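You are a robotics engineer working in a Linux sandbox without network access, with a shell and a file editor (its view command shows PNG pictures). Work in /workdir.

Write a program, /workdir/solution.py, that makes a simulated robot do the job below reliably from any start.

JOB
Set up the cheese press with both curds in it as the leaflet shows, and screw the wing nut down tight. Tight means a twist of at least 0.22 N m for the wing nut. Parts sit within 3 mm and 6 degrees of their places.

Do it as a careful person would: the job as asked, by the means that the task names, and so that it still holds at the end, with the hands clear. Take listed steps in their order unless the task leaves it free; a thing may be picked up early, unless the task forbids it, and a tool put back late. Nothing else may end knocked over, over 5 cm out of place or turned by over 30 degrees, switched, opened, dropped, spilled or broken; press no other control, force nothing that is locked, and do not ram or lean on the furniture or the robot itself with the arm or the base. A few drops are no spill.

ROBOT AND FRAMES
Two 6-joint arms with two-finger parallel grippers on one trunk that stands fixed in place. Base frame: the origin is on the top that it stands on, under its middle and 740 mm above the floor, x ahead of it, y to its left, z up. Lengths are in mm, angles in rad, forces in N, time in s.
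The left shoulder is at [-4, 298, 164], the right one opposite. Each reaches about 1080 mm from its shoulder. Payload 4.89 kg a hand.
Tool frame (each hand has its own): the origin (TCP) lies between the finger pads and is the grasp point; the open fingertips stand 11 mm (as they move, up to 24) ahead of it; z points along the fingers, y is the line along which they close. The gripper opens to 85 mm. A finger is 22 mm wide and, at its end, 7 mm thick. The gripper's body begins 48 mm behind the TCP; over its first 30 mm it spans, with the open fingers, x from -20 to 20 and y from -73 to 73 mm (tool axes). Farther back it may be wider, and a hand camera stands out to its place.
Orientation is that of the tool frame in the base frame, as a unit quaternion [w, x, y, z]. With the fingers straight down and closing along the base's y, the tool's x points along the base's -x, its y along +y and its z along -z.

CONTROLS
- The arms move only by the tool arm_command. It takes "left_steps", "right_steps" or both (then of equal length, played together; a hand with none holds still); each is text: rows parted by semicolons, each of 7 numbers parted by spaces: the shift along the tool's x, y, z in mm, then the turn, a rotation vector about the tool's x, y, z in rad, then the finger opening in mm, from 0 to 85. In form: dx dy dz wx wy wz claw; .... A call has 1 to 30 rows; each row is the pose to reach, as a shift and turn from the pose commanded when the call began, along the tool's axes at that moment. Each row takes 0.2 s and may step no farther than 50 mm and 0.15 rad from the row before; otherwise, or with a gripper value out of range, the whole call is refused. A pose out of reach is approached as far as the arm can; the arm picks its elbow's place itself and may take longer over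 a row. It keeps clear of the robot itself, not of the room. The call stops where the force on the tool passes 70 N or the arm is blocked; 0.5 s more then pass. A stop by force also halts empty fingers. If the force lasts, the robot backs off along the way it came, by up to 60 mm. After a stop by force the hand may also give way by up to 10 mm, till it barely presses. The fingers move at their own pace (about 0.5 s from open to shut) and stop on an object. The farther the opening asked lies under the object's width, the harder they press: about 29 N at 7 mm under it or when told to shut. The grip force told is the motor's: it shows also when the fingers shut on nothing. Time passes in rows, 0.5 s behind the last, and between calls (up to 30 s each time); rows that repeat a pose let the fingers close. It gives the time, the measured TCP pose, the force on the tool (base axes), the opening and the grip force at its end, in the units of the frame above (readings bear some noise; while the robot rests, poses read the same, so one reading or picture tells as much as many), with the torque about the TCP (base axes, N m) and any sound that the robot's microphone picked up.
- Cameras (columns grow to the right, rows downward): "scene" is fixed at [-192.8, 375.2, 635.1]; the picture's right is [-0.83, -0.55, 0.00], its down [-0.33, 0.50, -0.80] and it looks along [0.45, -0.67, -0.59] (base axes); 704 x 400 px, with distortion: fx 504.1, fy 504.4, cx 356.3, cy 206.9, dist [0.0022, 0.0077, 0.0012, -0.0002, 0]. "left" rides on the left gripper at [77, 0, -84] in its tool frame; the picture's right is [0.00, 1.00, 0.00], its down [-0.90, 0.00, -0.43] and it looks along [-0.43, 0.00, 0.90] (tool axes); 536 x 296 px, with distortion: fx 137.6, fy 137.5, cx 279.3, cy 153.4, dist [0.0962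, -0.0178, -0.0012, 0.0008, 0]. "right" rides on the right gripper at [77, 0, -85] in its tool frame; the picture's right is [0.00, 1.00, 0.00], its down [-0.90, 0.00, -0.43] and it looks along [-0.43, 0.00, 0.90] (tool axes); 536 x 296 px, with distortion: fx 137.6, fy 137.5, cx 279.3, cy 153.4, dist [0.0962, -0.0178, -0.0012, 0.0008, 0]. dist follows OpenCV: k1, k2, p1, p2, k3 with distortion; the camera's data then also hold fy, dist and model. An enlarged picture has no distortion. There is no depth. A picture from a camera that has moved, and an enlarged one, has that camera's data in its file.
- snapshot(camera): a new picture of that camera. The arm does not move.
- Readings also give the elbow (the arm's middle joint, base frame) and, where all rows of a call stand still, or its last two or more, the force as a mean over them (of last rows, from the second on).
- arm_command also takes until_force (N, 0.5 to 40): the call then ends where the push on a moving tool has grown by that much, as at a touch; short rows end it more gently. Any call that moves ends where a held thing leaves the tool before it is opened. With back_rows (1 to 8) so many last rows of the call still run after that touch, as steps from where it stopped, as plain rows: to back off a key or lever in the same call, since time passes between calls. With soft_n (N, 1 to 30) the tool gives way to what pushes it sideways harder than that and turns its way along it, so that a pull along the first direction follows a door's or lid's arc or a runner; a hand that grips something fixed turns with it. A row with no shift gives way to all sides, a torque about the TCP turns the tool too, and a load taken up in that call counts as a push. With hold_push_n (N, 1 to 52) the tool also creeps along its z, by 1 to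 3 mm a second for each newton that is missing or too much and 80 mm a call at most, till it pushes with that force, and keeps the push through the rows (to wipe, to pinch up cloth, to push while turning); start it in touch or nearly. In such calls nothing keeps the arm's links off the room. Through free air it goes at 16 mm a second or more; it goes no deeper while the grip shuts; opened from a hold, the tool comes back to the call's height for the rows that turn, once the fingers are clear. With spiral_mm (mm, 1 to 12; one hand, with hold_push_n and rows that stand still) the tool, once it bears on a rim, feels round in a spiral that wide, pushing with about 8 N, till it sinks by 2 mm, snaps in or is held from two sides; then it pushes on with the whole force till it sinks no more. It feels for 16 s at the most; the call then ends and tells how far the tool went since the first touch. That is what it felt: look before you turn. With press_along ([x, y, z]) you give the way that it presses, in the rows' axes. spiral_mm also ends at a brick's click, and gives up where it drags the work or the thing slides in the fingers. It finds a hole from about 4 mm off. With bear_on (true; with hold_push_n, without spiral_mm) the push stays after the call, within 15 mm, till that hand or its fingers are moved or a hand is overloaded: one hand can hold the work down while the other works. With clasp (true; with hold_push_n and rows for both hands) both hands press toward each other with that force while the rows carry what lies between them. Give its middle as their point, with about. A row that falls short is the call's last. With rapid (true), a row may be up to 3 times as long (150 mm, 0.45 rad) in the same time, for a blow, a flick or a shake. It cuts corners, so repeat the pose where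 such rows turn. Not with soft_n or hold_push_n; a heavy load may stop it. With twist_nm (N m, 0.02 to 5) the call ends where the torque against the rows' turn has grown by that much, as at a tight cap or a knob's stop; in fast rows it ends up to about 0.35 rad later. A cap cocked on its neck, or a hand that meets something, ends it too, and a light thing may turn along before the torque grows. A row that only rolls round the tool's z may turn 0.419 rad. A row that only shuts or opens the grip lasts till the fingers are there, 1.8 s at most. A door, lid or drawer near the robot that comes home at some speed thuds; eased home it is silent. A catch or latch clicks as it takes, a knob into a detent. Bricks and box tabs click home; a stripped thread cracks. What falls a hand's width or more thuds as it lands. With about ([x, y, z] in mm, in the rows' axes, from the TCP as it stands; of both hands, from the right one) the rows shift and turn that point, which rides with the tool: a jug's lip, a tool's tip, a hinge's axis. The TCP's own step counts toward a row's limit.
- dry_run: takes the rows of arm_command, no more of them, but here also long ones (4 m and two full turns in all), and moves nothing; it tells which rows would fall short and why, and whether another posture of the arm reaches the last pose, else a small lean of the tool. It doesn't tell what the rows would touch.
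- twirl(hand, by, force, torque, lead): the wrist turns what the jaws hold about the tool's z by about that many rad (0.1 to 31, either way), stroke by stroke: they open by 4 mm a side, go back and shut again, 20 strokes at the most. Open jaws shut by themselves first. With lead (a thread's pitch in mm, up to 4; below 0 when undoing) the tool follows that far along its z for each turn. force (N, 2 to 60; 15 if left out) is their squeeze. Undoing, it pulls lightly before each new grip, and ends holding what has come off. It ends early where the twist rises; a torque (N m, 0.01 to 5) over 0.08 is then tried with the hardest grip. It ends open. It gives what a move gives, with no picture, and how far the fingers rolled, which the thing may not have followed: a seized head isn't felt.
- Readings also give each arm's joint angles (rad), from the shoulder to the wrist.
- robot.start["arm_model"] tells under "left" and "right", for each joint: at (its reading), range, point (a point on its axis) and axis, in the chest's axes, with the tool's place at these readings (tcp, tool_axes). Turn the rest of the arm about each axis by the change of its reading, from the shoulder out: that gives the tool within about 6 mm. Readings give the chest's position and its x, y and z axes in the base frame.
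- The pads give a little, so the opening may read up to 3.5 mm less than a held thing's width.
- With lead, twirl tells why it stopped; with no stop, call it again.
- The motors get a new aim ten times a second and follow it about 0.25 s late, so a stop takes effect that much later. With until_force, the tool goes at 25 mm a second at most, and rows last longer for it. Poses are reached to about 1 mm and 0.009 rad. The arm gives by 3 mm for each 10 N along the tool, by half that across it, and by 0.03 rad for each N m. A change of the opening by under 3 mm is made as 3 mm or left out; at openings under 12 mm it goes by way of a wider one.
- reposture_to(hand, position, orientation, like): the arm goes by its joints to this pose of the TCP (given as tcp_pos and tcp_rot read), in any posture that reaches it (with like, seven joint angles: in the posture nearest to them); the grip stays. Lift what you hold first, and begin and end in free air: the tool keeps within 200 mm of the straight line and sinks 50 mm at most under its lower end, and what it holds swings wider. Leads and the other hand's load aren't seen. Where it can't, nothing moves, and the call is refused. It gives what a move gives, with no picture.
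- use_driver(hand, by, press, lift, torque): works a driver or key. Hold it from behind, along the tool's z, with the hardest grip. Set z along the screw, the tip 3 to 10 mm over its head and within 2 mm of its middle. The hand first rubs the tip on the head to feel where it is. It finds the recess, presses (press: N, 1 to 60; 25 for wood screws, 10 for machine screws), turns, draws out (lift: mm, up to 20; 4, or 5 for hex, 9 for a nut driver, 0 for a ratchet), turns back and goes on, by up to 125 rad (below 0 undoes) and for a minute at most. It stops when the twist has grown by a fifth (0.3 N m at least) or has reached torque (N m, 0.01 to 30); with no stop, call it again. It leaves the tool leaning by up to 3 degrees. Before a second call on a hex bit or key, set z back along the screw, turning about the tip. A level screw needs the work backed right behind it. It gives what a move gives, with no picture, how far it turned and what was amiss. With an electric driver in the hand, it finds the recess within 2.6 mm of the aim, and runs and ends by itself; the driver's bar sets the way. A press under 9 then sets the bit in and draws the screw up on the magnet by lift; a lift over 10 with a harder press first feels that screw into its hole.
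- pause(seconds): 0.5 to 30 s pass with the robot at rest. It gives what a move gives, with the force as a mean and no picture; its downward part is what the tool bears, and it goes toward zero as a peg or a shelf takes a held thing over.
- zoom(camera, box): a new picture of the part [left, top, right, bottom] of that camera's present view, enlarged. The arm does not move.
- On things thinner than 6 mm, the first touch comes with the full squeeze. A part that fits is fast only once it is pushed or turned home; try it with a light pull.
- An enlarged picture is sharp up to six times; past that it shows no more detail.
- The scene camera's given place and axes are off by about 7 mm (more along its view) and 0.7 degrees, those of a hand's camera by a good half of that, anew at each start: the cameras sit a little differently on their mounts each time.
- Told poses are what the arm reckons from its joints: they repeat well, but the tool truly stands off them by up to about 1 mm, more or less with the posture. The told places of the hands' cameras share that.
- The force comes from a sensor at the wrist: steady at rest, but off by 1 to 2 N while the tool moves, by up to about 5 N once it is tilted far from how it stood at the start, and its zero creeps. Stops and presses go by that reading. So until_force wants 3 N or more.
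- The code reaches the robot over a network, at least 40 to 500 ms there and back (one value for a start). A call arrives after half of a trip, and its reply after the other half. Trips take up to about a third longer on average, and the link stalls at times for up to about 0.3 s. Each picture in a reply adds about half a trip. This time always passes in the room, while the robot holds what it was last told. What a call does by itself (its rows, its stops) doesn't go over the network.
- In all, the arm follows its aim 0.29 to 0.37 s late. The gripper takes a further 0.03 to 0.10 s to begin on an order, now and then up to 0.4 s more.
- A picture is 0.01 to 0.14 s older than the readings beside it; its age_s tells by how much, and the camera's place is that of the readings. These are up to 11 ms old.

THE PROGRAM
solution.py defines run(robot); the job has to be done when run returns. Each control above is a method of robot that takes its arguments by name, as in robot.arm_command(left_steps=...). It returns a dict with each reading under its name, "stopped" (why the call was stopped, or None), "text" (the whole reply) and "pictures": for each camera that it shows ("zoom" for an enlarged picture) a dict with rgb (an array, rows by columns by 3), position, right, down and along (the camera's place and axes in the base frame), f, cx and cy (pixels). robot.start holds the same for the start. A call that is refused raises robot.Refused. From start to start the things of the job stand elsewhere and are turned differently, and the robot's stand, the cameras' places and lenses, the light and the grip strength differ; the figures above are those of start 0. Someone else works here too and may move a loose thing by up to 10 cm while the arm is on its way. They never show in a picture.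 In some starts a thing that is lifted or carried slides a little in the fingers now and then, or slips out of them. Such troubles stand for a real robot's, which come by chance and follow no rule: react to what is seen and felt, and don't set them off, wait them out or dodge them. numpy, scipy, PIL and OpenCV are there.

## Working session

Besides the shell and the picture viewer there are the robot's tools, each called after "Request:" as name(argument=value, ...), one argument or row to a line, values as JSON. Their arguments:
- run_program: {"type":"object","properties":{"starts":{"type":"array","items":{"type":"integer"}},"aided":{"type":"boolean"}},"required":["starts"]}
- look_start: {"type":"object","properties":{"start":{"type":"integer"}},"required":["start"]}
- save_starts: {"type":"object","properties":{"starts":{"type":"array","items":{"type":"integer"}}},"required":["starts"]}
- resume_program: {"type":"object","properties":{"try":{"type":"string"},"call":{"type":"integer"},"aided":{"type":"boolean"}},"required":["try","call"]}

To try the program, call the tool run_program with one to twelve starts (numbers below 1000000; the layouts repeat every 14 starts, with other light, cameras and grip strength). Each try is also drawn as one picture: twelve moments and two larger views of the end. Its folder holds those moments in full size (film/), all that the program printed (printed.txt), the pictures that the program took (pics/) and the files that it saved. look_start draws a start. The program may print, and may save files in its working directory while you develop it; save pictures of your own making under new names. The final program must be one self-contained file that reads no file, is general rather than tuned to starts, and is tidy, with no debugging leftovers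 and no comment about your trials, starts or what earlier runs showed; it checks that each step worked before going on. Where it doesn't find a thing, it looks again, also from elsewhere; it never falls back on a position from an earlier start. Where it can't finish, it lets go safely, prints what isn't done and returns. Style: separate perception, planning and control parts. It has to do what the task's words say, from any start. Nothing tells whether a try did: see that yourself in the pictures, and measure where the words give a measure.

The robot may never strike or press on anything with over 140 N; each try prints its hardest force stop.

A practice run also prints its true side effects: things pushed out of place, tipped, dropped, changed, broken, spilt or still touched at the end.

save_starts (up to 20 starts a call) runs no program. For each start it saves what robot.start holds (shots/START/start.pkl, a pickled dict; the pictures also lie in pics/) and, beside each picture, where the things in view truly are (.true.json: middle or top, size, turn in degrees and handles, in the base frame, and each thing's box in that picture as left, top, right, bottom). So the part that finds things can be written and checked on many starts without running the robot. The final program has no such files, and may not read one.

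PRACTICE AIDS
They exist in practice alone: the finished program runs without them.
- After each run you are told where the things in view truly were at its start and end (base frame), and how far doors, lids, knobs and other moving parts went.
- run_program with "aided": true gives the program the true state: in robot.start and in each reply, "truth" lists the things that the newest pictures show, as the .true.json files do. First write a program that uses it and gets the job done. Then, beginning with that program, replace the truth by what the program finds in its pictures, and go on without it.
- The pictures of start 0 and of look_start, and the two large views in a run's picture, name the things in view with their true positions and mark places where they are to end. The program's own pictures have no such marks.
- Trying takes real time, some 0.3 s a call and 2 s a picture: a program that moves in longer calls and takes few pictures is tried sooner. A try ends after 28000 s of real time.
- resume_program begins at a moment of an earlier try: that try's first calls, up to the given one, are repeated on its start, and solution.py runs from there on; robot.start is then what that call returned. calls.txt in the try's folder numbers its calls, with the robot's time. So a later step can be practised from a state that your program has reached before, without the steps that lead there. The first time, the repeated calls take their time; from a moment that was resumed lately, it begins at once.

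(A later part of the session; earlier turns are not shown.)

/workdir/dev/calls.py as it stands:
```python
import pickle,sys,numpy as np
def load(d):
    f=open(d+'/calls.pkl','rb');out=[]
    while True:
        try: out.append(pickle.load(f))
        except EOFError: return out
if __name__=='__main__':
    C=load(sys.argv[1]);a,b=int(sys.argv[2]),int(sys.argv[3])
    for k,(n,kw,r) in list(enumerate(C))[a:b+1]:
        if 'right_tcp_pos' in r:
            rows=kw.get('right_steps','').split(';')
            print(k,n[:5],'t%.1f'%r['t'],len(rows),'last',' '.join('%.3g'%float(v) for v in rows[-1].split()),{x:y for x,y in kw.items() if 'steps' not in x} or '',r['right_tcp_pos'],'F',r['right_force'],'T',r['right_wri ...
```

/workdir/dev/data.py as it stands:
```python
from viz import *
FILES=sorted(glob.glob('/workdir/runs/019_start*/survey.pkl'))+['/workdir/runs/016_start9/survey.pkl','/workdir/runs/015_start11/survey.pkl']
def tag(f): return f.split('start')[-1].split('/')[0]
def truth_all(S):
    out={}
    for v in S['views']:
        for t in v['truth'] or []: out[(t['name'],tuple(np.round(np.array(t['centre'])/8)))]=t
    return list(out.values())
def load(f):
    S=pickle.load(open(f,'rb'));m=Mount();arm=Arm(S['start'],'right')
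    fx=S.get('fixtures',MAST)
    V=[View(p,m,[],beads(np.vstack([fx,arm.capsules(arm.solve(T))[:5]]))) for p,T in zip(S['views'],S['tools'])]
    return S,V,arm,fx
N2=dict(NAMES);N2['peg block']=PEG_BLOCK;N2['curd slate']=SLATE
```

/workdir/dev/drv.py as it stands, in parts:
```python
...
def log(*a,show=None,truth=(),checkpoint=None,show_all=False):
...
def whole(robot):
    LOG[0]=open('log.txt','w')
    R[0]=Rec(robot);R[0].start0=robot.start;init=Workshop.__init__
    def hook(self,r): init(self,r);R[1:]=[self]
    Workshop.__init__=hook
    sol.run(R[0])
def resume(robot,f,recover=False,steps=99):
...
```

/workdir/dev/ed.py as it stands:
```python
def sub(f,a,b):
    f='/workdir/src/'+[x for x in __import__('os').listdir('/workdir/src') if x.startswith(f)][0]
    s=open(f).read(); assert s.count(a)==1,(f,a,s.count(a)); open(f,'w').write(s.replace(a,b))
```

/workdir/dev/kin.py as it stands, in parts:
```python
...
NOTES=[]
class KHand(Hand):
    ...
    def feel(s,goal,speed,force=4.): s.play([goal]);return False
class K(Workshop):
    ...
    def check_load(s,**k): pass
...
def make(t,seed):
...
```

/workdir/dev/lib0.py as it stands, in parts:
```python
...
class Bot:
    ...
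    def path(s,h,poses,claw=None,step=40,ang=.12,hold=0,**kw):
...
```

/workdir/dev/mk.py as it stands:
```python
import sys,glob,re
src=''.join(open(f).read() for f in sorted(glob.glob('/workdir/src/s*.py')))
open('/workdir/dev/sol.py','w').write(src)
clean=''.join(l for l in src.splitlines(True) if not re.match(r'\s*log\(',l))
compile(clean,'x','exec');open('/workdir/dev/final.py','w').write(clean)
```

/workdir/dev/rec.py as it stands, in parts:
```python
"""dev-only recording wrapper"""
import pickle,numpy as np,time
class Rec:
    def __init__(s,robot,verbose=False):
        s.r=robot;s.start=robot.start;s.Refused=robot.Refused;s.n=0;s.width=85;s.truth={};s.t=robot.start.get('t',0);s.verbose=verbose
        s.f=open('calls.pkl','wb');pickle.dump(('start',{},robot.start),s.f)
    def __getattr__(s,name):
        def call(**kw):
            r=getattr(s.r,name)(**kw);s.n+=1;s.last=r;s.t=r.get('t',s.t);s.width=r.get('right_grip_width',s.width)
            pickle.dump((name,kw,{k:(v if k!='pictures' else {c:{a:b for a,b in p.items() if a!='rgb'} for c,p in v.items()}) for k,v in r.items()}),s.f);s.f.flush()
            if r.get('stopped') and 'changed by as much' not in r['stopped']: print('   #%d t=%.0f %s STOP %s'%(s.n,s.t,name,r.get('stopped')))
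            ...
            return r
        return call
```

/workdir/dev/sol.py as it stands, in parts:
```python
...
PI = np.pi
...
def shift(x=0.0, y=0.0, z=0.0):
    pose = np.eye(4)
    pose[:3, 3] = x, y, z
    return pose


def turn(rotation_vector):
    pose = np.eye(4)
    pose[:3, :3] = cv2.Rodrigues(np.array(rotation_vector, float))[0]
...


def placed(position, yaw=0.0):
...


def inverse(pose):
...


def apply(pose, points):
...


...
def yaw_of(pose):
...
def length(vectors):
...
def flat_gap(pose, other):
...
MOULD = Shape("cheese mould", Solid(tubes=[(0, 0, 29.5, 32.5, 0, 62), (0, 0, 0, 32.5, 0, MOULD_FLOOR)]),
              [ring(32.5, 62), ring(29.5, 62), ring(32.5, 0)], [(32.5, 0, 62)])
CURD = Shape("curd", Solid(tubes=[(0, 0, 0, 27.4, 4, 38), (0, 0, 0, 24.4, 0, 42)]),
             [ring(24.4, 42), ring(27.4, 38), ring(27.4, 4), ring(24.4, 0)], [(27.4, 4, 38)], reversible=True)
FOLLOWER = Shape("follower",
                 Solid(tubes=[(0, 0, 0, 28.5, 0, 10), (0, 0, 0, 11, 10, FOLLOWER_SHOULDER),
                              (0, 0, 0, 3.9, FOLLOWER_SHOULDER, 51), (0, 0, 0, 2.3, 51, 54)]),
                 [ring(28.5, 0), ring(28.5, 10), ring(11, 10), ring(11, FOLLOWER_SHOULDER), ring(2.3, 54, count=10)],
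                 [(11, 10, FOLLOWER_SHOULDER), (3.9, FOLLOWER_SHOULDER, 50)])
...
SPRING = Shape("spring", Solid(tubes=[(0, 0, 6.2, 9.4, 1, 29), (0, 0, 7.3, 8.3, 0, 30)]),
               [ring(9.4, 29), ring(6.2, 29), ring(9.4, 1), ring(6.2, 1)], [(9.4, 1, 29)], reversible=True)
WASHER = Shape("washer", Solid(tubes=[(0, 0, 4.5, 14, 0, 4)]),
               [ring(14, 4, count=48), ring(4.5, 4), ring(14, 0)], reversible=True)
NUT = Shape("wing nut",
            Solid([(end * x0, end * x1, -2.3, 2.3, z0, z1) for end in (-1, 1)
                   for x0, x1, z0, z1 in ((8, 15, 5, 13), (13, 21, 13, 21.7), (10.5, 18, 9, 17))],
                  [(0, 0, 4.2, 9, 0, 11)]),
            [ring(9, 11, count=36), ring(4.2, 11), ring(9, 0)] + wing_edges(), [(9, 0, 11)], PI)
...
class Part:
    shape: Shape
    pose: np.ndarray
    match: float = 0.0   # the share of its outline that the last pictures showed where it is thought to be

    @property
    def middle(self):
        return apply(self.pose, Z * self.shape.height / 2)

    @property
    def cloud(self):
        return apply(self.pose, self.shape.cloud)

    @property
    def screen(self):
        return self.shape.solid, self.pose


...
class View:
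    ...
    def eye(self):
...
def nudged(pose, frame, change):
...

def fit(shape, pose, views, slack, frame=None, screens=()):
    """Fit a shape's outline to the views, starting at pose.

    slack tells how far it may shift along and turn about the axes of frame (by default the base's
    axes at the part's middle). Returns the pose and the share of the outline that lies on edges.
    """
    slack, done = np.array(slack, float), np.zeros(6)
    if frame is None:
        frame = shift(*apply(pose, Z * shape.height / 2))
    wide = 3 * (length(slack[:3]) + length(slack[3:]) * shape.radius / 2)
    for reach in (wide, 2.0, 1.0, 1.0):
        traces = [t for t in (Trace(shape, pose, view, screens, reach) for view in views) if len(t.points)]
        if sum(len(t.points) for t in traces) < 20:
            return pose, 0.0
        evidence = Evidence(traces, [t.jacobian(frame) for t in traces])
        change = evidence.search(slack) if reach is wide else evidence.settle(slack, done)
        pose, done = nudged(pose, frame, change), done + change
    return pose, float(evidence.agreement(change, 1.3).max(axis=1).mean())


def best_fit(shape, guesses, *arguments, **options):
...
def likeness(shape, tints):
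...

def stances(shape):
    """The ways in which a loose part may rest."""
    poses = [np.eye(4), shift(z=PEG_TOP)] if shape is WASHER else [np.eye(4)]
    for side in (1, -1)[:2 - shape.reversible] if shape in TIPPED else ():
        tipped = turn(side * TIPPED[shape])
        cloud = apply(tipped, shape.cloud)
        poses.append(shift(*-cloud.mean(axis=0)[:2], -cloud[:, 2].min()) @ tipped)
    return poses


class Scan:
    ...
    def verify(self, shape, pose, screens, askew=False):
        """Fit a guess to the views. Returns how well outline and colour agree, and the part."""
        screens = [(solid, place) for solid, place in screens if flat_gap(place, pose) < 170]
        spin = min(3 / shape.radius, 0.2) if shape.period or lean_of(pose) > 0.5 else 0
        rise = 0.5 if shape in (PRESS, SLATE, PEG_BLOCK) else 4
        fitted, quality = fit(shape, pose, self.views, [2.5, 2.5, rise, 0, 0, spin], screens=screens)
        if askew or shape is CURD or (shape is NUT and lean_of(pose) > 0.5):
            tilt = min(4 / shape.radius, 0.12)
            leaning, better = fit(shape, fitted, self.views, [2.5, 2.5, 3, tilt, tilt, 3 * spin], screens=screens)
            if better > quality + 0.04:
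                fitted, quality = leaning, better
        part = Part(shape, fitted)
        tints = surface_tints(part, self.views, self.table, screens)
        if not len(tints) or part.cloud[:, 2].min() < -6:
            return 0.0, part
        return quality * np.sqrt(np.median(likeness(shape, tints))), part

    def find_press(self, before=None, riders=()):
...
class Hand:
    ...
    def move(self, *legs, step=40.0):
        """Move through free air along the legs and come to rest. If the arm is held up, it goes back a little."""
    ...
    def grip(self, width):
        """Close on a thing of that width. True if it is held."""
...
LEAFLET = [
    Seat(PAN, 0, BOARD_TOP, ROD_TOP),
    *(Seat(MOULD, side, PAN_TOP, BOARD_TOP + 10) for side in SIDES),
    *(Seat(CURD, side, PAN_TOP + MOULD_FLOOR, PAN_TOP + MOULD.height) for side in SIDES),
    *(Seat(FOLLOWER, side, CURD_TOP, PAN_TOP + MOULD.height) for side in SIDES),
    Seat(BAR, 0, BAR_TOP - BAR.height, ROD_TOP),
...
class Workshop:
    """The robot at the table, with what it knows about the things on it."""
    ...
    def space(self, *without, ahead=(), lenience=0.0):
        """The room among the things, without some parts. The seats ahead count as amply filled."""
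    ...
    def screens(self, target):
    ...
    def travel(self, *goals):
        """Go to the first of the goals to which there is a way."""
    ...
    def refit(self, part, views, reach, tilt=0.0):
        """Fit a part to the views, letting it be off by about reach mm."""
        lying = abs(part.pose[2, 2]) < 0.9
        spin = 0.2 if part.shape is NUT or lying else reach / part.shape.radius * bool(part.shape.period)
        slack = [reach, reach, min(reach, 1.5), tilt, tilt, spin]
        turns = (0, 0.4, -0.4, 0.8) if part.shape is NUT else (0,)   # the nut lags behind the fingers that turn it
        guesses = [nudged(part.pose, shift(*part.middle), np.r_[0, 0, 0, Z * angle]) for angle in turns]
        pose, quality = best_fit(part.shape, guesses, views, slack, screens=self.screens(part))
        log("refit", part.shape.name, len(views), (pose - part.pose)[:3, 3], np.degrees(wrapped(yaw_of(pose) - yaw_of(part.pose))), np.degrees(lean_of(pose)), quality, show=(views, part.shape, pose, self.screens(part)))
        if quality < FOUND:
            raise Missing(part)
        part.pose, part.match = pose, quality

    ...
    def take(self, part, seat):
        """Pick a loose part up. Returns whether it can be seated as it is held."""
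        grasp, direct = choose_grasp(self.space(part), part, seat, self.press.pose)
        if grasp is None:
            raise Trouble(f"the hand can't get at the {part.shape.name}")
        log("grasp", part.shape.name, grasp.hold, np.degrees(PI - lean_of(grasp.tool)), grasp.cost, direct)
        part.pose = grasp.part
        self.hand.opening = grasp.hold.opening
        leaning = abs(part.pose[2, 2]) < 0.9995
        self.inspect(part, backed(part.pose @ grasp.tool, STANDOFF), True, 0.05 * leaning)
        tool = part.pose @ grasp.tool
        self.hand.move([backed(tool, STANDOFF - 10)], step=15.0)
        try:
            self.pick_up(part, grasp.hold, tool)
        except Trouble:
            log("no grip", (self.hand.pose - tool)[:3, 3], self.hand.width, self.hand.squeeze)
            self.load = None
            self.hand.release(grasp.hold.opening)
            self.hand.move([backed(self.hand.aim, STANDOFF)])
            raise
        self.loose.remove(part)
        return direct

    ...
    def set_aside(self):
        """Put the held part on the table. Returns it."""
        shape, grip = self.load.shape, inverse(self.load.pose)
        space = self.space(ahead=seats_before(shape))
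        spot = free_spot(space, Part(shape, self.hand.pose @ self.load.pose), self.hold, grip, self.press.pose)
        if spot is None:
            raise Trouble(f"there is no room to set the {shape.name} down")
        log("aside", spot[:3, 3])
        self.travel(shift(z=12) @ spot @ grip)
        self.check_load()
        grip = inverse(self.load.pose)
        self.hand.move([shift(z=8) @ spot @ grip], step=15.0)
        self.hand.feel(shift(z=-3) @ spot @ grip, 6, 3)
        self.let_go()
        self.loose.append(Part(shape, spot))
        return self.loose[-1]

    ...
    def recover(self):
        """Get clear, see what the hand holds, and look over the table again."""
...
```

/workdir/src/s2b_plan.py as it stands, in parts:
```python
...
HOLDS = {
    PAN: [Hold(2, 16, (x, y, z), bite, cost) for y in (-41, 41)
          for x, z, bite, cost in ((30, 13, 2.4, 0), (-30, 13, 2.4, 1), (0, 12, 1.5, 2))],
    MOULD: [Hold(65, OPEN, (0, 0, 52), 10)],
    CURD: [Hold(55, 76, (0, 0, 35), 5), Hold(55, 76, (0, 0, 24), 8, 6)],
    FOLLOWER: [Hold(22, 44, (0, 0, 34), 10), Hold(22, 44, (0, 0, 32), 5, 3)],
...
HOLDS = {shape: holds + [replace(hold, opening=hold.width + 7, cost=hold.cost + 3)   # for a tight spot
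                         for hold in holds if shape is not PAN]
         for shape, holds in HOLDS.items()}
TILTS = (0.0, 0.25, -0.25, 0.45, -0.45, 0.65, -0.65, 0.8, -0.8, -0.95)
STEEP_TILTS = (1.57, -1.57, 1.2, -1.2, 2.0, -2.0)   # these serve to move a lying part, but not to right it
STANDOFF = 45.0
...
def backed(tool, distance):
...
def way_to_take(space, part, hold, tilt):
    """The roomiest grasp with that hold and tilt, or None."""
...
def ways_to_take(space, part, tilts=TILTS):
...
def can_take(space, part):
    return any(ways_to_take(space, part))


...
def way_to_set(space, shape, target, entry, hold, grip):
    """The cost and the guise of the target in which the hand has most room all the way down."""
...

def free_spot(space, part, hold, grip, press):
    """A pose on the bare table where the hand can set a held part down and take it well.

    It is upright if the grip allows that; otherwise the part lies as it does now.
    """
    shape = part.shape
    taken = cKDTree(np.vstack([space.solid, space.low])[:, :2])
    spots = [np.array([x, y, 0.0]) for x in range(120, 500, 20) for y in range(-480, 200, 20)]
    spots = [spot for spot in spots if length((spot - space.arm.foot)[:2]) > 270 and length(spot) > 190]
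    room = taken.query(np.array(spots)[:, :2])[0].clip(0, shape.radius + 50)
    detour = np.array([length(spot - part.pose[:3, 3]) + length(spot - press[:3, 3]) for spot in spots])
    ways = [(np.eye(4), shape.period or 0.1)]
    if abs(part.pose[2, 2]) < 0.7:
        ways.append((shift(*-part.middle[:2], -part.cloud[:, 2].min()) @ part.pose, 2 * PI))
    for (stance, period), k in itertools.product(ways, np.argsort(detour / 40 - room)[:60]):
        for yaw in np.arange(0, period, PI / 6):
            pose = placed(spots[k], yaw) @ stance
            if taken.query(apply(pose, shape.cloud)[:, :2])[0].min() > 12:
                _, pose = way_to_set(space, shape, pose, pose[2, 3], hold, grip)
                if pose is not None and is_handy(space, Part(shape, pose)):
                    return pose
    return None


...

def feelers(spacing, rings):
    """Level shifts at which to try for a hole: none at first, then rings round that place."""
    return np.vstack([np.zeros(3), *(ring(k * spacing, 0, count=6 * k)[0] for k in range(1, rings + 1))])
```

```bash
cd /workdir/dev; cat k1.txt; grep -v "find\|t=" ../runs/029_start63/log.txt | cut -c1-330 | head -20; ls ../runs/029_start63/
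```

```text
whey pan 0 r110 0+0/0 r130 4+0/5 r150 1+0/8 r170 0+0/10 r200 0+0/20 r240 0+0/20
cheese mould 0 r110 0+0/0 r130 0+0/5 r150 0+0/5 r170 0+0/5 r200 0+0/5 r240 0+0/5
cheese mould 1 r110 0+0/5 r130 16+0/34 r150 20+1/40 r170 16+4/40 r200 8+11/40 r240 0+18/40
curd 0 r110 0+0/5 r130 0+0/5 r150 0+0/5 r170 0+0/5 r200 0+0/5 r240 0+0/5
curd 1 r110 8+0/20 r130 6+0/40 r150 2+0/40 r170 0+2/40 r200 0+2/40 r240 0+4/40
follower 0 r110 0+0/5 r130 0+0/5 r150 0+0/5 r170 0+0/5 r200 0+0/5 r240 0+0/5
follower 1 r110 16+6/22 r130 24+16/40 r150 20+20/40 r170 18+22/40 r200 11+29/40 r240 3+37/40
crossbar 0 r110 5+0/6 r130 5+0/10 r150 1+0/13 r170 1+0/20 r200 0+0/20 r240 0+0/20
spring 0 r110 0+0/5 r130 0+0/5 r150 0+0/5 r170 0+0/5 r200 0+0/5 r240 0+0/5
spring 1 r110 18+0/40 r130 16+0/40 r150 6+0/40 r170 2+2/40 r200 0+2/40 r240 0+4/40
washer 0 r110 5+0/5 r130 5+0/5 r150 5+0/5 r170 5+0/5 r200 5+0/5 r240 5+0/5
wing nut 0 r110 3+0/20 r130 0+0/20 r150 0+0/20 r170 0+0/20 r200 0+0/20 r240 0+0/20
wing nut 1 r110 30+0/40 r130 27+2/40 r150 17+10/40 r170 12+12/40 r200 5+16/40 r240 1+18/40
[#111] stock [('press base', [368.0, -286.0, 90.0], 0), ('whey pan', [369.0, -285.0, 32.0], 0), ('slate', [398.0, -106.0, 4.0], 0), ('peg block', [364.0, -471.0, 4.0], 0), ('cheese mould', [82.0, -271.0, 31.0], 0), ('cheese mould', [196.0, -48.0, 33.0], 90), ('curd', [451.0, 22.0, 22.0], 0), ('curd', [265.0, -121.0, 22.0], 0), (
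[#115] refit cheese mould 2 [-0.35 -0.36 -1.61] -0.22 88.99 0.72
[#117] no grip [ 0.73  0.07 11.92] 85.30 0.20
[#119] trouble
[#148] stock [('press base', [368.0, -286.0, 90.0], 0), ('whey pan', [369.0, -285.0, 33.0], 0), ('slate', [398.0, -106.0, 4.0], 0), ('peg block', [364.0, -471.0, 4.0], 0), ('cheese mould', [82.0, -272.0, 31.0], 0), ('cheese mould', [196.0, -48.0, 33.0], 90), ('curd', [451.0, 22.0, 22.0], 0), ('curd', [197.0, -120.0, 22.0], 0), (
[#148] trouble
[#176] stock [('press base', [368.0, -286.0, 90.0], 0), ('whey pan', [369.0, -285.0, 33.0], 0), ('slate', [398.0, -106.0, 4.0], 0), ('peg block', [364.0, -471.0, 4.0], 0), ('cheese mould', [82.0, -272.0, 31.0], 0), ('cheese mould', [196.0, -48.0, 33.0], 90), ('curd', [197.0, -120.0, 22.0], 0), ('curd', [451.0, 22.0, 22.0], 0), (
[#176] trouble
[#204] stock [('press base', [368.0, -286.0, 91.0], 0), ('whey pan', [369.0, -285.0, 33.0], 0), ('slate', [398.0, -106.0, 4.0], 0), ('peg block', [364.0, -471.0, 4.0], 0), ('cheese mould', [82.0, -271.0, 31.0], 0), ('cheese mould', [196.0, -48.0, 33.0], 90), ('curd', [451.0, 22.0, 22.0], 0), ('curd', [197.0, -120.0, 21.0], 0), (
[#204] trouble
[#232] stock [('press base', [368.0, -286.0, 91.0], 0), ('whey pan', [369.0, -285.0, 33.0], 0), ('slate', [398.0, -106.0, 4.0], 0), ('peg block', [364.0, -471.0, 4.0], 0), ('cheese mould', [82.0, -271.0, 31.0], 0), ('cheese mould', [196.0, -48.0, 33.0], 90), ('curd', [451.0, 22.0, 21.0], 0), ('curd', [197.0, -120.0, 21.0], 0), (
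[#232] trouble
[#260] stock [('press base', [368.0, -286.0, 91.0], 0), ('whey pan', [369.0, -285.0, 34.0], 0), ('slate', [398.0, -106.0, 4.0], 0), ('peg block', [364.0, -471.0, 4.0], 0), ('cheese mould', [82.0, -272.0, 31.0], 0), ('cheese mould', [196.0, -48.0, 33.0], 90), ('curd', [451.0, 22.0, 22.0], 0), ('curd', [197.0, -120.0, 21.0], 0), (
[#260] trouble
calls.pkl
calls.txt
film
film.png
log.txt
pics
printed.txt
solution.py
state_111_stock.pkl
state_119_trouble.pkl
state_148_stock.pkl
state_148_trouble.pkl
state_176_stock.pkl
state_176_trouble.pkl
state_204_stock.pkl
state_204_trouble.pkl
state_232_stock.pkl
state_232_trouble.pkl
state_260_stock.pkl
state_260_trouble.pkl
v115_refit_mould.jpg
v115_refit_mould.pkl
```

View /workdir/runs/029_start63/film.png

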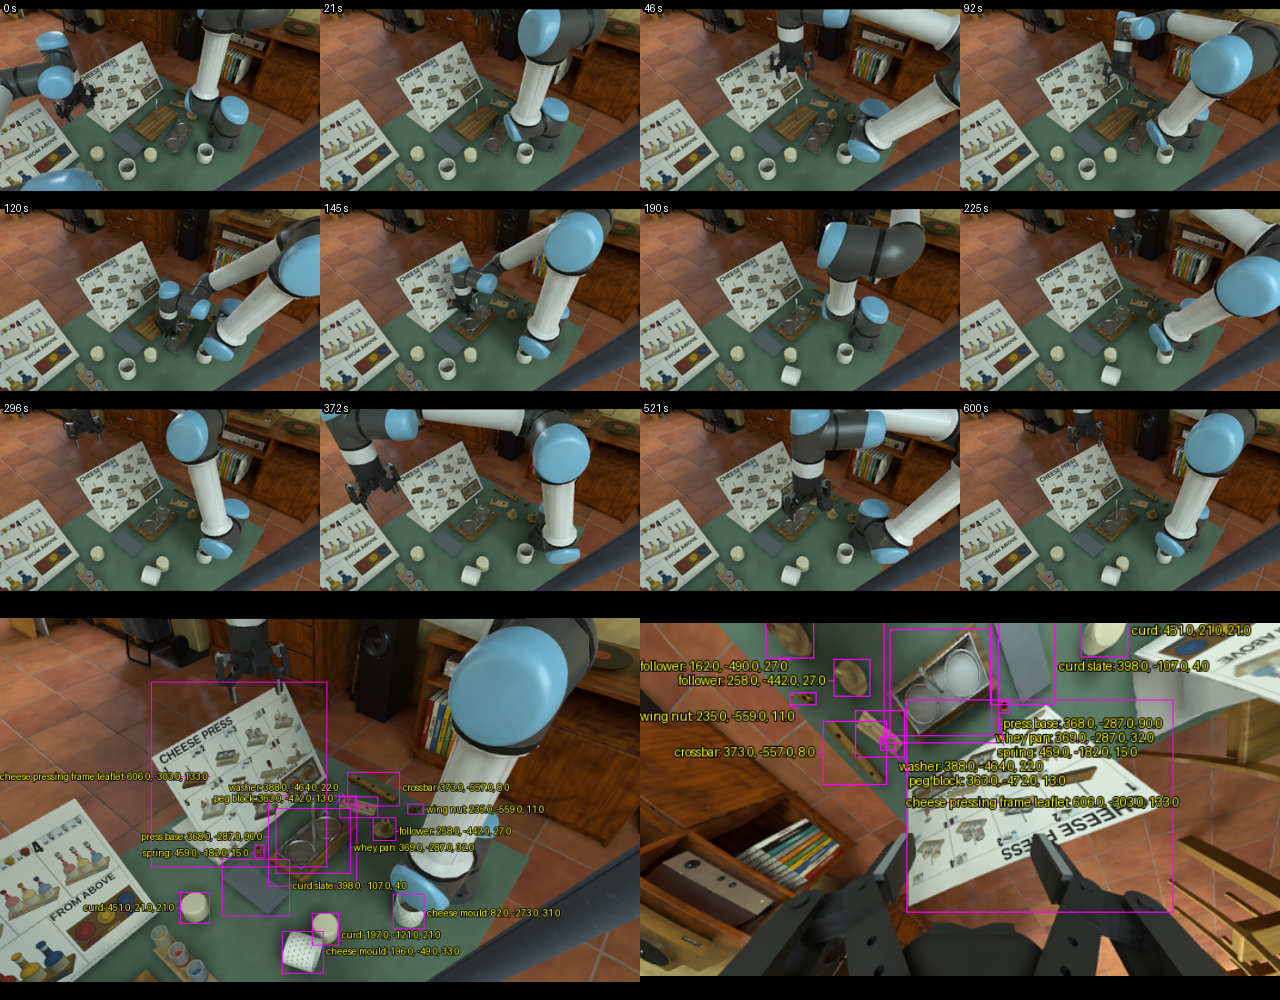

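```bash
cd /workdir/dev; grep "grasp" ../runs/029_start63/log.txt | cut -c1-200; python3 - <<'EOF'
from calls import load
C=load('../runs/029_start63')
for k in range(28,40):
    n,kw,r=C[k];print(k+81,n,r.get('t'),r.get('right_tcp_pos'),(r.get('stopped') or '')[:40],[t['centre'] for t in r.get('truth') or [] if t['name']=='curd'])
EOF
cat > slips.py <<'EOF'
"""when do held parts leave the hand, and how do they end?"""
import sys,re,numpy as np
from calls import load
for d in sys.argv[1:]:
    try: C=load(d);L=open(d+'/log.txt').read().splitlines();P=open(d+'/printed.txt').read()
    except Exception: continue
    for m in re.finditer(r'Trouble: ([^\n]*(?:slipped|between the fingers|come along)[^\n]*)\n\[#(\d+)',P):
        k=int(m[2]);g=[l for l in L if '] grasp' in l and int(l[2:].split(']')[0])<=k]
        if not g or k>=len(C): continue
        name=g[-1].split('grasp ')[1].split(' Hold')[0];k0=int(g[-1][2:].split(']')[0])
        lift=[j for j in range(k0,k+1) if C[j][0]=='zoom' and j>k0+4][:1] or [k]
        press=[t for j in range(k,0,-1) for t in C[j][2].get('truth') or [] if t['name']=='press base'][:1]
        r=[C[j][2] for j in range(k,0,-1) if 'right_tcp_pos' in C[j][2]][0];p=np.array(r['right_tcp_pos'])
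        st=[l for l in L if '] stock' in l and int(l[2:].split(']')[0])>k][:1]
        print(d[-11:],'#%d'%k,name,'after %.1f s'%(r['t']-C[lift[0]-1][2].get('t',0)),'z %.0f'%p[2],'to rod %.0f'%np.hypot(*(p[:2]-press[0]['centre'][:2])) if press else '',re.findall(r"\('%s', (\[[^\]]*\], \d+)"%name,st[0]) if st else '')
EOF
python3 slips.py ../runs/02[4-8]_*
```

```text
[#111] grasp cheese mould Hold(width=65, opening=85.0, point=(0, 0, 52), bite=10, cost=0.0, heading=0.0) 89.95 3.53 False
109 zoom None None  [[265.0, -122.0, 21.0], [451.0, 21.0, 21.0]]
110 arm_command 227.8 [523.9, -295.4, 379.9]  [[265.0, -122.0, 21.0], [451.0, 21.0, 21.0]]
111 zoom None None  [[265.0, -122.0, 21.0], [451.0, 21.0, 21.0]]
112 arm_command 262.3 [267.9, -100.6, 86.5]  [[197.0, -121.0, 21.0], [451.0, 21.0, 21.0]]
113 zoom None None  [[197.0, -121.0, 21.0], [451.0, 21.0, 21.0]]
114 arm_command 265.3 [176.1, -55.5, 86.0]  [[197.0, -121.0, 21.0], [451.0, 21.0, 21.0]]
115 zoom None None  [[197.0, -121.0, 21.0], [451.0, 21.0, 21.0]]
116 arm_command 267.2 [177.3, -55.9, 75.5]  [[197.0, -121.0, 21.0], [451.0, 21.0, 21.0]]
117 arm_command 269.4 [177.1, -56.1, 52.1] stopped in row 8 (right hand): the force [[197.0, -121.0, 21.0], [451.0, 21.0, 21.0]]
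118 arm_command 270.6 [177.1, -56.1, 52.4]  [[197.0, -121.0, 21.0], [451.0, 21.0, 21.0]]
119 arm_command 272.3 [177.4, -55.9, 97.5]  [[197.0, -121.0, 21.0], [451.0, 21.0, 21.0]]
120 arm_command 274.5 [177.1, -56.1, 122.8]  [[197.0, -121.0, 21.0], [451.0, 21.0, 21.0]]
026_start42 #472 wing nut after 1.8 s z 43 to rod 133 ['[260.0, -216.0, 10.0], 0']
026_start50 #209 follower after 15.9 s z 135 to rod 153 ['[394.0, -154.0, 100.0], 0', '[223.0, -287.0, 26.0], 0']
026_start50 #354 wing nut after 14.2 s z 138 to rod 232 []
026_start54 #171 curd after 6.1 s z 156 to rod 314 ['[370.0, -135.0, 52.0], 0', '[162.0, 125.0, 21.0], 0']
028_start60 #115 whey pan after 5.4 s z 122 to rod 278 ['[182.0, -84.0, 8.0], 0']
028_start60 #276 curd after 12.2 s z 153 to rod 128 ['[396.0, -328.0, 52.0], 0']
028_start61 #162 curd after 6.1 s z 216 to rod 286 ['[406.0, -127.0, 52.0], 0', '[436.0, 87.0, 21.0], 0']
028_start63 #81 cheese mould after 5.3 s z 134 to rod 227 ['[82.0, -272.0, 31.0], 0', '[196.0, -48.0, 33.0], 90']
028_start65 #54 whey pan after 7.1 s z 52 to rod 206 ['[165.0, -124.0, 8.0], 0']
028_start66 #547 wing nut after 9.4 s z 43 to rod 130 ['[283.0, -262.0, 10.0], 0']
028_start67 #348 wing nut after 7.3 s z 222 to rod 102 ['[313.0, -155.0, 11.0], 0']
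028_start68 #187 curd after 11.3 s z 154 to rod 93 ['[141.0, 136.0, 21.0], 0']
```

```bash
cd /workdir/dev; cat > /tmp/e4.py <<'EOF'
import sys; sys.path.insert(0,'/workdir/dev')
from ed import sub
sub('s0','''    @property
    def screen(self):
        return self.shape.solid, self.pose
''','''    @property
    def screen(self):
        return self.shape.solid, self.pose

    @property
    def underside(self):
        return self.cloud[:, 2].min()
''')
sub('s1b','''        if not len(tints) or part.cloud[:, 2].min() < -6:
            return 0.0, part
        return quality * np.sqrt(np.median(likeness(shape, tints))), part
''','''        if not len(tints) or part.underside < -6:
            return 0.0, part
        return quality * np.sqrt(np.median(likeness(shape, tints))), Part(shape, above_table(part))
''')
sub('s1b','''def stances(shape):''','''def above_table(part):
    """The part's pose, raised if it was measured to reach into the table."""
    return shift(z=max(-part.underside, 0)) @ part.pose


def stances(shape):''')
sub('s4','''        tool = part.pose @ grasp.tool
        self.hand.move([backed(tool, STANDOFF - 10)], step=15.0)''','''        tool = above_table(part) @ grasp.tool
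        self.hand.move([backed(tool, STANDOFF - 10)], step=15.0)''')
sub('s2b','''    return any(ways_to_take(space, part))
''','''    return any(ways_to_take(space, part, TILTS + STEEP_TILTS))
''')
s=open('/workdir/src/s2b_plan.py').read()
a=s.index('def free_spot(');b=s.index('def feelers(')
s=s[:a]+'''def ways_to_rest(part, grip):
    """How a held part may be put on the table, the best way first, each with the yaws that are worth trying.

    It stands upright; or it leans so little that it rights itself; or it lies as it does now.
    """
    shape = part.shape
    yield np.eye(4), shape.period or 0.1
    if abs(part.pose[2, 2]) < 0.7:
        foot = length(shape.cloud[shape.cloud[:, 2] < 1, :2]).max()
        leans = [turn(side * grip[:3, 1] * 0.75 * np.arctan2(foot, shape.height / 2)) for side in (-1, 1)]
        for pose in (min(leans, key=lambda lean: (lean @ grip)[2, 2]), part.pose):
            tipped = Part(shape, pose)
            yield shift(*-tipped.middle[:2], -tipped.underside) @ pose, 2 * PI


def settled(shape, pose):
    """The part as it comes to rest when it is let go on the table in that pose."""
    return Part(shape, placed([*pose[:2, 3], 0], yaw_of(pose)) if pose[2, 2] > 0.7 else pose)


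def is_handy(space, part):
    """Whether an upright part can be taken in the best way, or a lying one be righted even if it turns a little."""
    if abs(part.pose[2, 2]) > 0.9:
        return any(way_to_take(space, part, hold, 0.0) for hold in HOLDS[part.shape] if not hold.cost)
    turns = (spun(part, angle) for angle in (0, 0.4, -0.4))
    return all(any(ways_to_take(space, Part(part.shape, pose))) for pose in turns)


def free_spot(space, part, hold, grip, press):
    """A pose on the bare table where the hand can let go of a held part and take it again well."""
    shape, taken = part.shape, cKDTree(np.vstack([space.solid, space.low])[:, :2])
    spots = [np.array([x, y, 0.0]) for x in range(120, 500, 20) for y in range(-480, 200, 20)]
    spots = [spot for spot in spots if length((spot - space.arm.foot)[:2]) > 270 and length(spot) > 190]
    room = taken.query(np.array(spots)[:, :2])[0].clip(0, shape.radius + 50)
    detour = np.array([length(spot - part.pose[:3, 3]) + length(spot - press[:3, 3]) for spot in spots])
    for (stance, period), k in itertools.product(ways_to_rest(part, grip), np.argsort(detour / 40 - room)[:60]):
        for yaw in np.arange(0, period, PI / 6):
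            pose = placed(spots[k], yaw) @ stance
            if taken.query(apply(pose, shape.cloud)[:, :2])[0].min() > 12:
                _, pose = way_to_set(space, shape, pose, pose[2, 3], hold, grip)
                if pose is not None and is_handy(space, settled(shape, pose)):
                    return pose
    return None


'''+s[b:]
open('/workdir/src/s2b_plan.py','w').write(s)
sub('s1a','''def fit(shape, pose, views, slack''','''def spun(part, angle):
    """The part's pose after a turn about the vertical through its middle."""
    return nudged(part.pose, shift(*part.middle), np.r_[0, 0, 0, Z * angle])


def fit(shape, pose, views, slack''')
sub('s4','''        guesses = [nudged(part.pose, shift(*part.middle), np.r_[0, 0, 0, Z * angle]) for angle in turns]
        pose, quality = best_fit(part.shape, guesses, views, slack, screens=self.screens(part))
''','''        guesses = [spun(part, angle) for angle in turns]
        pose, quality = best_fit(part.shape, guesses, views, slack, screens=self.screens(part))
''')
sub('s4','''        self.loose.append(Part(shape, spot))''','''        self.loose.append(settled(shape, spot))''')
EOF
python3 /tmp/e4.py; python3 mk.py; cat > ../solution.py <<'EOF'
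import sys; sys.path.insert(0,'/workdir/dev')
from drv import resume
def run(robot): resume(robot,'/workdir/runs/028_start63/state_081_trouble.pkl',recover=True,steps=4)
EOF
```

```text
(no output)
```

Request:
resume_program(
  try="028_start63",
  call=81,
  aided=true,
)

```text
start 63: the program crashed; ended at 189 s after 2 calls; force stops 0; side effects: press mould2 is still touched; picture: runs/030_start63/film.png
truly, at the start (base frame, mm): press base middle [368.0, -287.0, 90.0], turned -90.0 degrees; whey pan middle [234.0, -286.0, 8.0], turned 101.0 degrees; cheese mould middle [82.0, -273.0, 31.0], turned 3.0 degrees; curd middle [265.0, -122.0, 21.0], turned 94.0 degrees; follower middle [162.0, -490.0, 27.0], turned -62.0 degrees; cheese mould middle [290.0, -9.0, 31.0], turned -112.0 degrees; curd middle [451.0, 21.0, 21.0], turned -157.0 degrees; follower middle [258.0, -442.0, 27.0], turned 87.0 degrees; crossbar middle [373.0, -557.0, 8.0], turned -1.0 degrees; spring middle [459.0, -182.0, 15.0], turned -112.0 degrees; washer middle [388.0, -464.0, 22.0], turned -71.0 degrees; wing nut middle [235.0, -559.0, 11.0], turned -124.0 degrees; airlock middle [423.0, 115.0, 43.0], turned -90.0 degrees; airlock middle [368.0, 115.0, 43.0], turned -90.0 degrees; airlock middle [313.0, 115.0, 43.0], turned -90.0 degrees; curd slate middle [398.0, -107.0, 4.0], turned -90.0 degrees
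truly, at the end (base frame, mm): press base middle [368.0, -287.0, 90.0], turned -90.0 degrees; whey pan middle [369.0, -287.0, 32.0], turned 90.0 degrees; cheese mould middle [82.0, -273.0, 31.0], turned 3.0 degrees; curd middle [265.0, -122.0, 21.0], turned 94.0 degrees; follower middle [162.0, -490.0, 27.0], turned -62.0 degrees; cheese mould middle [347.0, -62.0, 106.0], turned -107.0 degrees; curd middle [451.0, 21.0, 21.0], turned -157.0 degrees; follower middle [258.0, -442.0, 27.0], turned 87.0 degrees; crossbar middle [373.0, -557.0, 8.0], turned -1.0 degrees; spring middle [459.0, -182.0, 15.0], turned -112.0 degrees; washer middle [388.0, -464.0, 22.0], turned -71.0 degrees; wing nut middle [235.0, -559.0, 11.0], turned -124.0 degrees; curd slate middle [398.0, -107.0, 4.0], turned -90.0 degrees; airlock middle [368.0, 115.0, 43.0], turned -90.0 degrees; airlock middle [313.0, 115.0, 43.0], turned -90.0 degrees; airlock middle [423.0, 115.0, 43.0], turned -90.0 degrees
Traceback (most recent call last):
  File "solution.py", line 3, in run
    def run(robot): resume(robot,'/workdir/runs/028_start63/state_081_trouble.pkl',recover=True,steps=4)
                    ~~~~~~^^^^^^^^^^^^^^^^^^^^^^^^^^^^^^^^^^^^^^^^^^^^^^^^^^^^^^^^^^^^^^^^^^^^^^^^^^^^^^
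  File "/workdir/dev/drv.py", line 48, in resume
    if recover: w.recover()
                ~~~~~~~~~^^
  File "/workdir/dev/sol.py", line 1972, in recover
    self.hand.move([shift(z=25) @ self.hand.aim], step=8.0)
    ~~~~~~~~~~~~~~^^^^^^^^^^^^^^^^^^^^^^^^^^^^^^^^^^^^^^^^^
  File "/workdir/dev/sol.py", line 1329, in move
    raise Trouble(f"the arm did not get through ({stop})")
sol.Trouble: the arm did not get through (the arm fell short)
```

```bash
cd /workdir/dev; grep -v "\] find\|^   t=\|\] held\|\] stock" ../runs/030_start63/log.txt | cut -c1-150; python3 seat_err.py ../runs/030_start63
```

```text
030_start63
   pan       0 first None end [ 1.  0.] 1.0 
pan mean [ 1.  0.] rms 1.0 max 1.0 over3 0/1
```

```bash
cd /workdir/dev; tail -5 ../runs/030_start63/calls.txt | cut -c1-300; echo; sed -n 78,86p ../runs/029_start63/calls.txt | cut -c1-200; echo;  sed -n 78,86p ../runs/028_start63/calls.txt | cut -c1-200; python3 - <<'EOF'
from calls import load
for d in('029','030'):
  C=load('../runs/%s_start63'%d)
  for k in range(0,3):
    n,kw,r=C[k];print(d,k,n,r.get('t'),r.get('right_tcp_pos'),r.get('right_grip_width'),r.get('right_grip_force'),(r.get('stopped') or '')[:90],[t['centre'] for t in r.get('truth') or [] if t['name']=='cheese mould'])
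C=load('../runs/028_start63')
for k in range(79,84):
    n,kw,r=C[k];print(k,n,r.get('t'),r.get('right_tcp_pos'),r.get('right_grip_width'),r.get('right_grip_force'),(r.get('stopped') or '')[:90],[t['centre'] for t in r.get('truth') or [] if t['name']=='cheese mould'])
EOF
```

```text
79 178.0 s arm_command
80 178.1 s zoom
81 183.4 s arm_command
82 185.6 s arm_command
83 189.3 s arm_command

78 176.1 s zoom
79 178.0 s arm_command
80 178.1 s zoom
81 181.3 s arm_command
82 183.5 s arm_command
83 189.9 s arm_command
84 191.9 s arm_command
85 191.9 s zoom
86 194.6 s arm_command

78 176.1 s zoom
79 178.0 s arm_command
80 178.1 s zoom
81 181.3 s arm_command
82 183.5 s arm_command
83 189.9 s arm_command
84 191.8 s arm_command
85 191.9 s zoom
86 194.5 s arm_command
029 0 start 181.3 [348.3, -61.2, 134.0] 57.2 0.1 stopped in row 6 (right hand): the held thing left the tool; the commanded pose is now the [[82.0, -273.0, 31.0], [196.0, -49.0, 33.0]]
029 1 arm_command 183.5 [348.0, -61.5, 159.2] 57.2 0.1  [[82.0, -273.0, 31.0], [196.0, -49.0, 33.0]]
029 2 arm_command 189.9 [301.5, -672.3, 363.8] 57.2 0.1  [[82.0, -273.0, 31.0], [196.0, -49.0, 33.0]]
030 0 start 183.4 [451.4, -241.2, 108.8] 64.0 32.0  [[82.0, -273.0, 31.0], [451.0, -242.0, 81.0]]
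030 1 arm_command 185.6 [451.4, -240.9, 132.8] 64.0 31.8  [[82.0, -273.0, 31.0], [451.0, -242.0, 105.0]]
030 2 arm_command 189.3 [347.9, -61.1, 134.3] 64.0 31.9  [[82.0, -273.0, 31.0], [347.0, -62.0, 107.0]]
79 arm_command 178.0 [290.6, -8.4, 74.3] 64.0 32.2  [[82.0, -273.0, 31.0], [290.0, -9.0, 46.0]]
80 zoom None None None None  [[82.0, -273.0, 31.0], [290.0, -9.0, 46.0]]
81 arm_command 181.3 [348.2, -61.1, 134.1] 57.2 0.1 stopped in row 6 (right hand): the held thing left the tool; the commanded pose is now the [[82.0, -273.0, 31.0], [196.0, -49.0, 33.0]]
82 arm_command 183.5 [348.2, -61.5, 159.0] 57.2 0.1  [[82.0, -273.0, 31.0], [196.0, -49.0, 33.0]]
83 arm_command 189.9 [302.0, -672.6, 363.3] 57.2 0.1  [[82.0, -273.0, 31.0], [196.0, -49.0, 33.0]]
```

```bash
cd /workdir/dev; cat > stress.py <<'EOF'
"""practice only: lay parts on their sides (or the washer on the table) before their step"""
from drv import *
import drv
def lay(w,seat,rs):
    shape=seat.shape;part=min((p for p in w.loose if p.shape is shape),key=lambda p:flat_gap(p.pose,w.press.pose));space=w.space(part)
    if shape is WASHER:
        w.take(part,seat);w.set_aside();return
    tilts=list(rs.permutation([.65,-.65]))+[.8,-.8,.45,-.45]
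    grasp=next((g for g in ways_to_take(space,part,tilts) if shape is not NUT or abs(g.hold.heading-PI/2)<.01),None)
    if grasp is None: log('aside','harness: no tilted grasp');return
    keep=sol.choose_grasp,sol.ways_to_rest,sol.is_handy
    def ways(part,grip):
        for angle in (1.45,1.3,1.15):
            lean=min([turn(s*grip[:3,1]*angle) for s in(-1,1)],key=lambda l:(l@grip)[2,2]);t=Part(shape,turn(Z*rs.uniform(0,2*PI))@lean)
            yield shift(*-t.middle[:2],-t.underside)@t.pose,2*PI
    try:
        sol.choose_grasp=lambda *a:(grasp,False);w.take(part,seat)
        sol.ways_to_rest,sol.is_handy=ways,lambda *a:True;w.set_aside()
    finally: sol.choose_grasp,sol.ways_to_rest,sol.is_handy=keep
def stress(robot,shapes,seed):
    rs=np.random.default_rng(seed);todo=list(shapes);orig=Workshop.fit_part
    def fit_part(w,seat):
        if seat.shape in todo and not w.load and any(p.shape is seat.shape for p in w.loose):
            todo.remove(seat.shape);log('aside','HARNESS lays',seat.shape.name);lay(w,seat,rs);w.recover()
        return orig(w,seat)
    Workshop.fit_part=fit_part;whole(robot)
EOF
cat > ../solution.py <<'EOF'
import sys,os; sys.path.insert(0,'/workdir/dev')
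from stress import *
def run(robot):
    n=int(os.getcwd().split('start')[-1]);sets={77:(MOULD,SPRING,WASHER),78:(CURD,NUT),79:(FOLLOWER,WASHER),80:(MOULD,NUT),81:(CURD,SPRING),82:(FOLLOWER,NUT)}
    stress(robot,sets.get(n,()),n)
EOF
cat > /tmp/t.py <<'EOF'
from kin import *
import stress
stress.log=sol.log
for t,shapes in(('9',(MOULD,CURD,FOLLOWER)),('11',(SPRING,WASHER,NUT))):
  if t!=sys.argv[1]: continue
  w=make(t,0);rs=np.random.default_rng(1);todo=list(shapes)
  for seat in LEAFLET:
    t0=time.time();NOTES.clear()
    if seat.shape in todo:
        todo.remove(seat.shape);stress.lay(w,seat,rs);p=w.loose[-1];st=min(stances(p.shape),key=lambda s:abs(s[2,2]-p.pose[2,2]) if len(stances(p.shape))>1 else 0)
        if p.shape not in(WASHER,NUT): z=p.pose[:3,2];p.pose=placed([*p.middle[:2],0],np.arctan2(z[1],z[0]))@stances(p.shape)[1]
        NOTES.append('laid')
    try: w.fit_part(seat)
    except Trouble as e: print('FAIL',e)
    if NOTES: print(seat.shape.name,'%.0f s'%(time.time()-t0),' ; '.join(re.sub(r'Hold\(.*cost=([\d.]+).*?\)',r'h\1',n) for n in NOTES),flush=True)
EOF
cp /tmp/t.py u10.py; export OMP_NUM_THREADS=1; python3 u10.py 9 > k1.txt 2>&1 & python3 u10.py 11 > k2.txt 2>&1; wait; cat k1.txt k2.txt | cut -c1-400
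```

```text
cheese mould 6 s grasp cheese mould h0.0 37.24 2.04 False ; aside [230.7  109.42  32.26] ; laid ; grasp cheese mould h0.0 45.84 2.69 True
curd 6 s grasp curd h0.0 37.24 2.07 False ; aside [247.9  -79.29  26.72] ; laid ; grasp curd h0.0 45.84 2.62 True
follower 8 s grasp follower h0.0 37.24 2.05 False ; aside [ 214.36 -186.2    28.29] ; laid ; grasp follower h0.0 89.95 4.38 False ; aside [ 227.73 -146.62   16.31]
follower 5 s grasp follower h0.0 25.78 1.72 True
spring 4 s grasp spring h0.0 14.32 1.25 True
follower 6 s grasp follower h0.0 14.32 1.08 True
follower 5 s grasp follower h0.0 14.32 1.09 True
spring 18 s grasp spring h0.0 37.24 2.64 False ; aside [ 325.39 -353.41    8.79] ; laid ; grasp spring h1 54.43 4.54 True
Traceback (most recent call last):
  File "/workdir/dev/u10.py", line 10, in <module>
    todo.remove(seat.shape);stress.lay(w,seat,rs);p=w.loose[-1];st=min(stances(p.shape),key=lambda s:abs(s[2,2]-p.pose[2,2]) if len(stances(p.shape))>1 else 0)
                            ~~~~~~~~~~^^^^^^^^^^^
  File "/workdir/dev/stress.py", line 7, in lay
    w.take(part,seat);w.set_aside();return
                      ~~~~~~~~~~~^^
  File "/workdir/dev/sol.py", line 1691, in set_aside
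    raise Trouble(f"there is no room to set the {shape.name} down")
sol.Trouble: there is no room to set the washer down
```

```bash
cd /workdir/dev; cat > /tmp/e5.py <<'EOF'
import sys; sys.path.insert(0,'/workdir/dev')
from ed import sub
sub('s2b','''    return Part(shape, placed([*pose[:2, 3], 0], yaw_of(pose)) if pose[2, 2] > 0.7 else pose)
''','''    if pose[2, 2] > 0.7:
        pose = placed(pose[:3, 3], yaw_of(pose))
    return Part(shape, shift(z=-Part(shape, pose).underside) @ pose)
''')
sub('s2b','''    """Whether an upright part can be taken in the best way, or a lying one be righted even if it turns a little."""''',
'''    """Whether an upright part can be taken in a plain way, or a lying one be righted even if it turns a little."""''')
sub('s2b','for hold in HOLDS[part.shape] if not hold.cost)','for hold in HOLDS[part.shape] if hold.cost <= 1)')
sub('s2b','''    """A pose on the bare table where the hand''','''    """A pose just over the bare table where the hand''')
sub('s2b','np.array([x, y, 0.0]) for x in range(120','np.array([x, y, 2.5]) for x in range(120')
sub('s4','''        self.travel(shift(z=12) @ spot @ grip)
        self.check_load()
        grip = inverse(self.load.pose)
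        self.hand.move([shift(z=8) @ spot @ grip], step=15.0)
        self.hand.feel(shift(z=-3) @ spot @ grip, 6, 3)''','''        self.travel(shift(z=10) @ spot @ grip)
        self.check_load()
        grip = inverse(self.load.pose)
        self.hand.move([shift(z=6) @ spot @ grip], step=15.0)
        self.hand.feel(shift(z=-5.5) @ spot @ grip, 6, 3)''')
EOF
python3 /tmp/e5.py; python3 mk.py; export OMP_NUM_THREADS=1; python3 u10.py 11 > k2.txt 2>&1 & python3 kin.py 0 41 40 32 > k1.txt 2>&1; wait; cat k1.txt k2.txt | cut -c1-400
```

```text
layout 13 tag 41 seed 0 ok cpu 50 rows 1578 | 
layout 12 tag 40 seed 0 ok cpu 75 rows 1562 | aside spring False True ; aside [260.  -20.    2.5] ; aside [ 340.  -460.     2.5]
layout 4 tag 32 seed 0 ok cpu 66 rows 1648 | aside [180.  -80.    2.5] ; aside [ 240.  -200.     2.5]
follower 7 s grasp follower h0.0 14.32 1.08 True
follower 5 s grasp follower h0.0 14.32 1.09 True
spring 8 s grasp spring h0.0 37.24 2.64 False ; aside [ 316.86 -325.44   15.33] ; laid ; grasp spring h1 54.43 4.51 True
washer 7 s aside [ 440.  -440.     2.5] ; laid ; grasp washer h1 0.00 2.02 True
wing nut 6 s grasp wing nut h5 37.24 8.02 False ; aside [ 275.92 -230.03   11.21] ; laid ; grasp wing nut h5 45.84 8.17 False ; aside [ 280.  -220.     2.5]
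```

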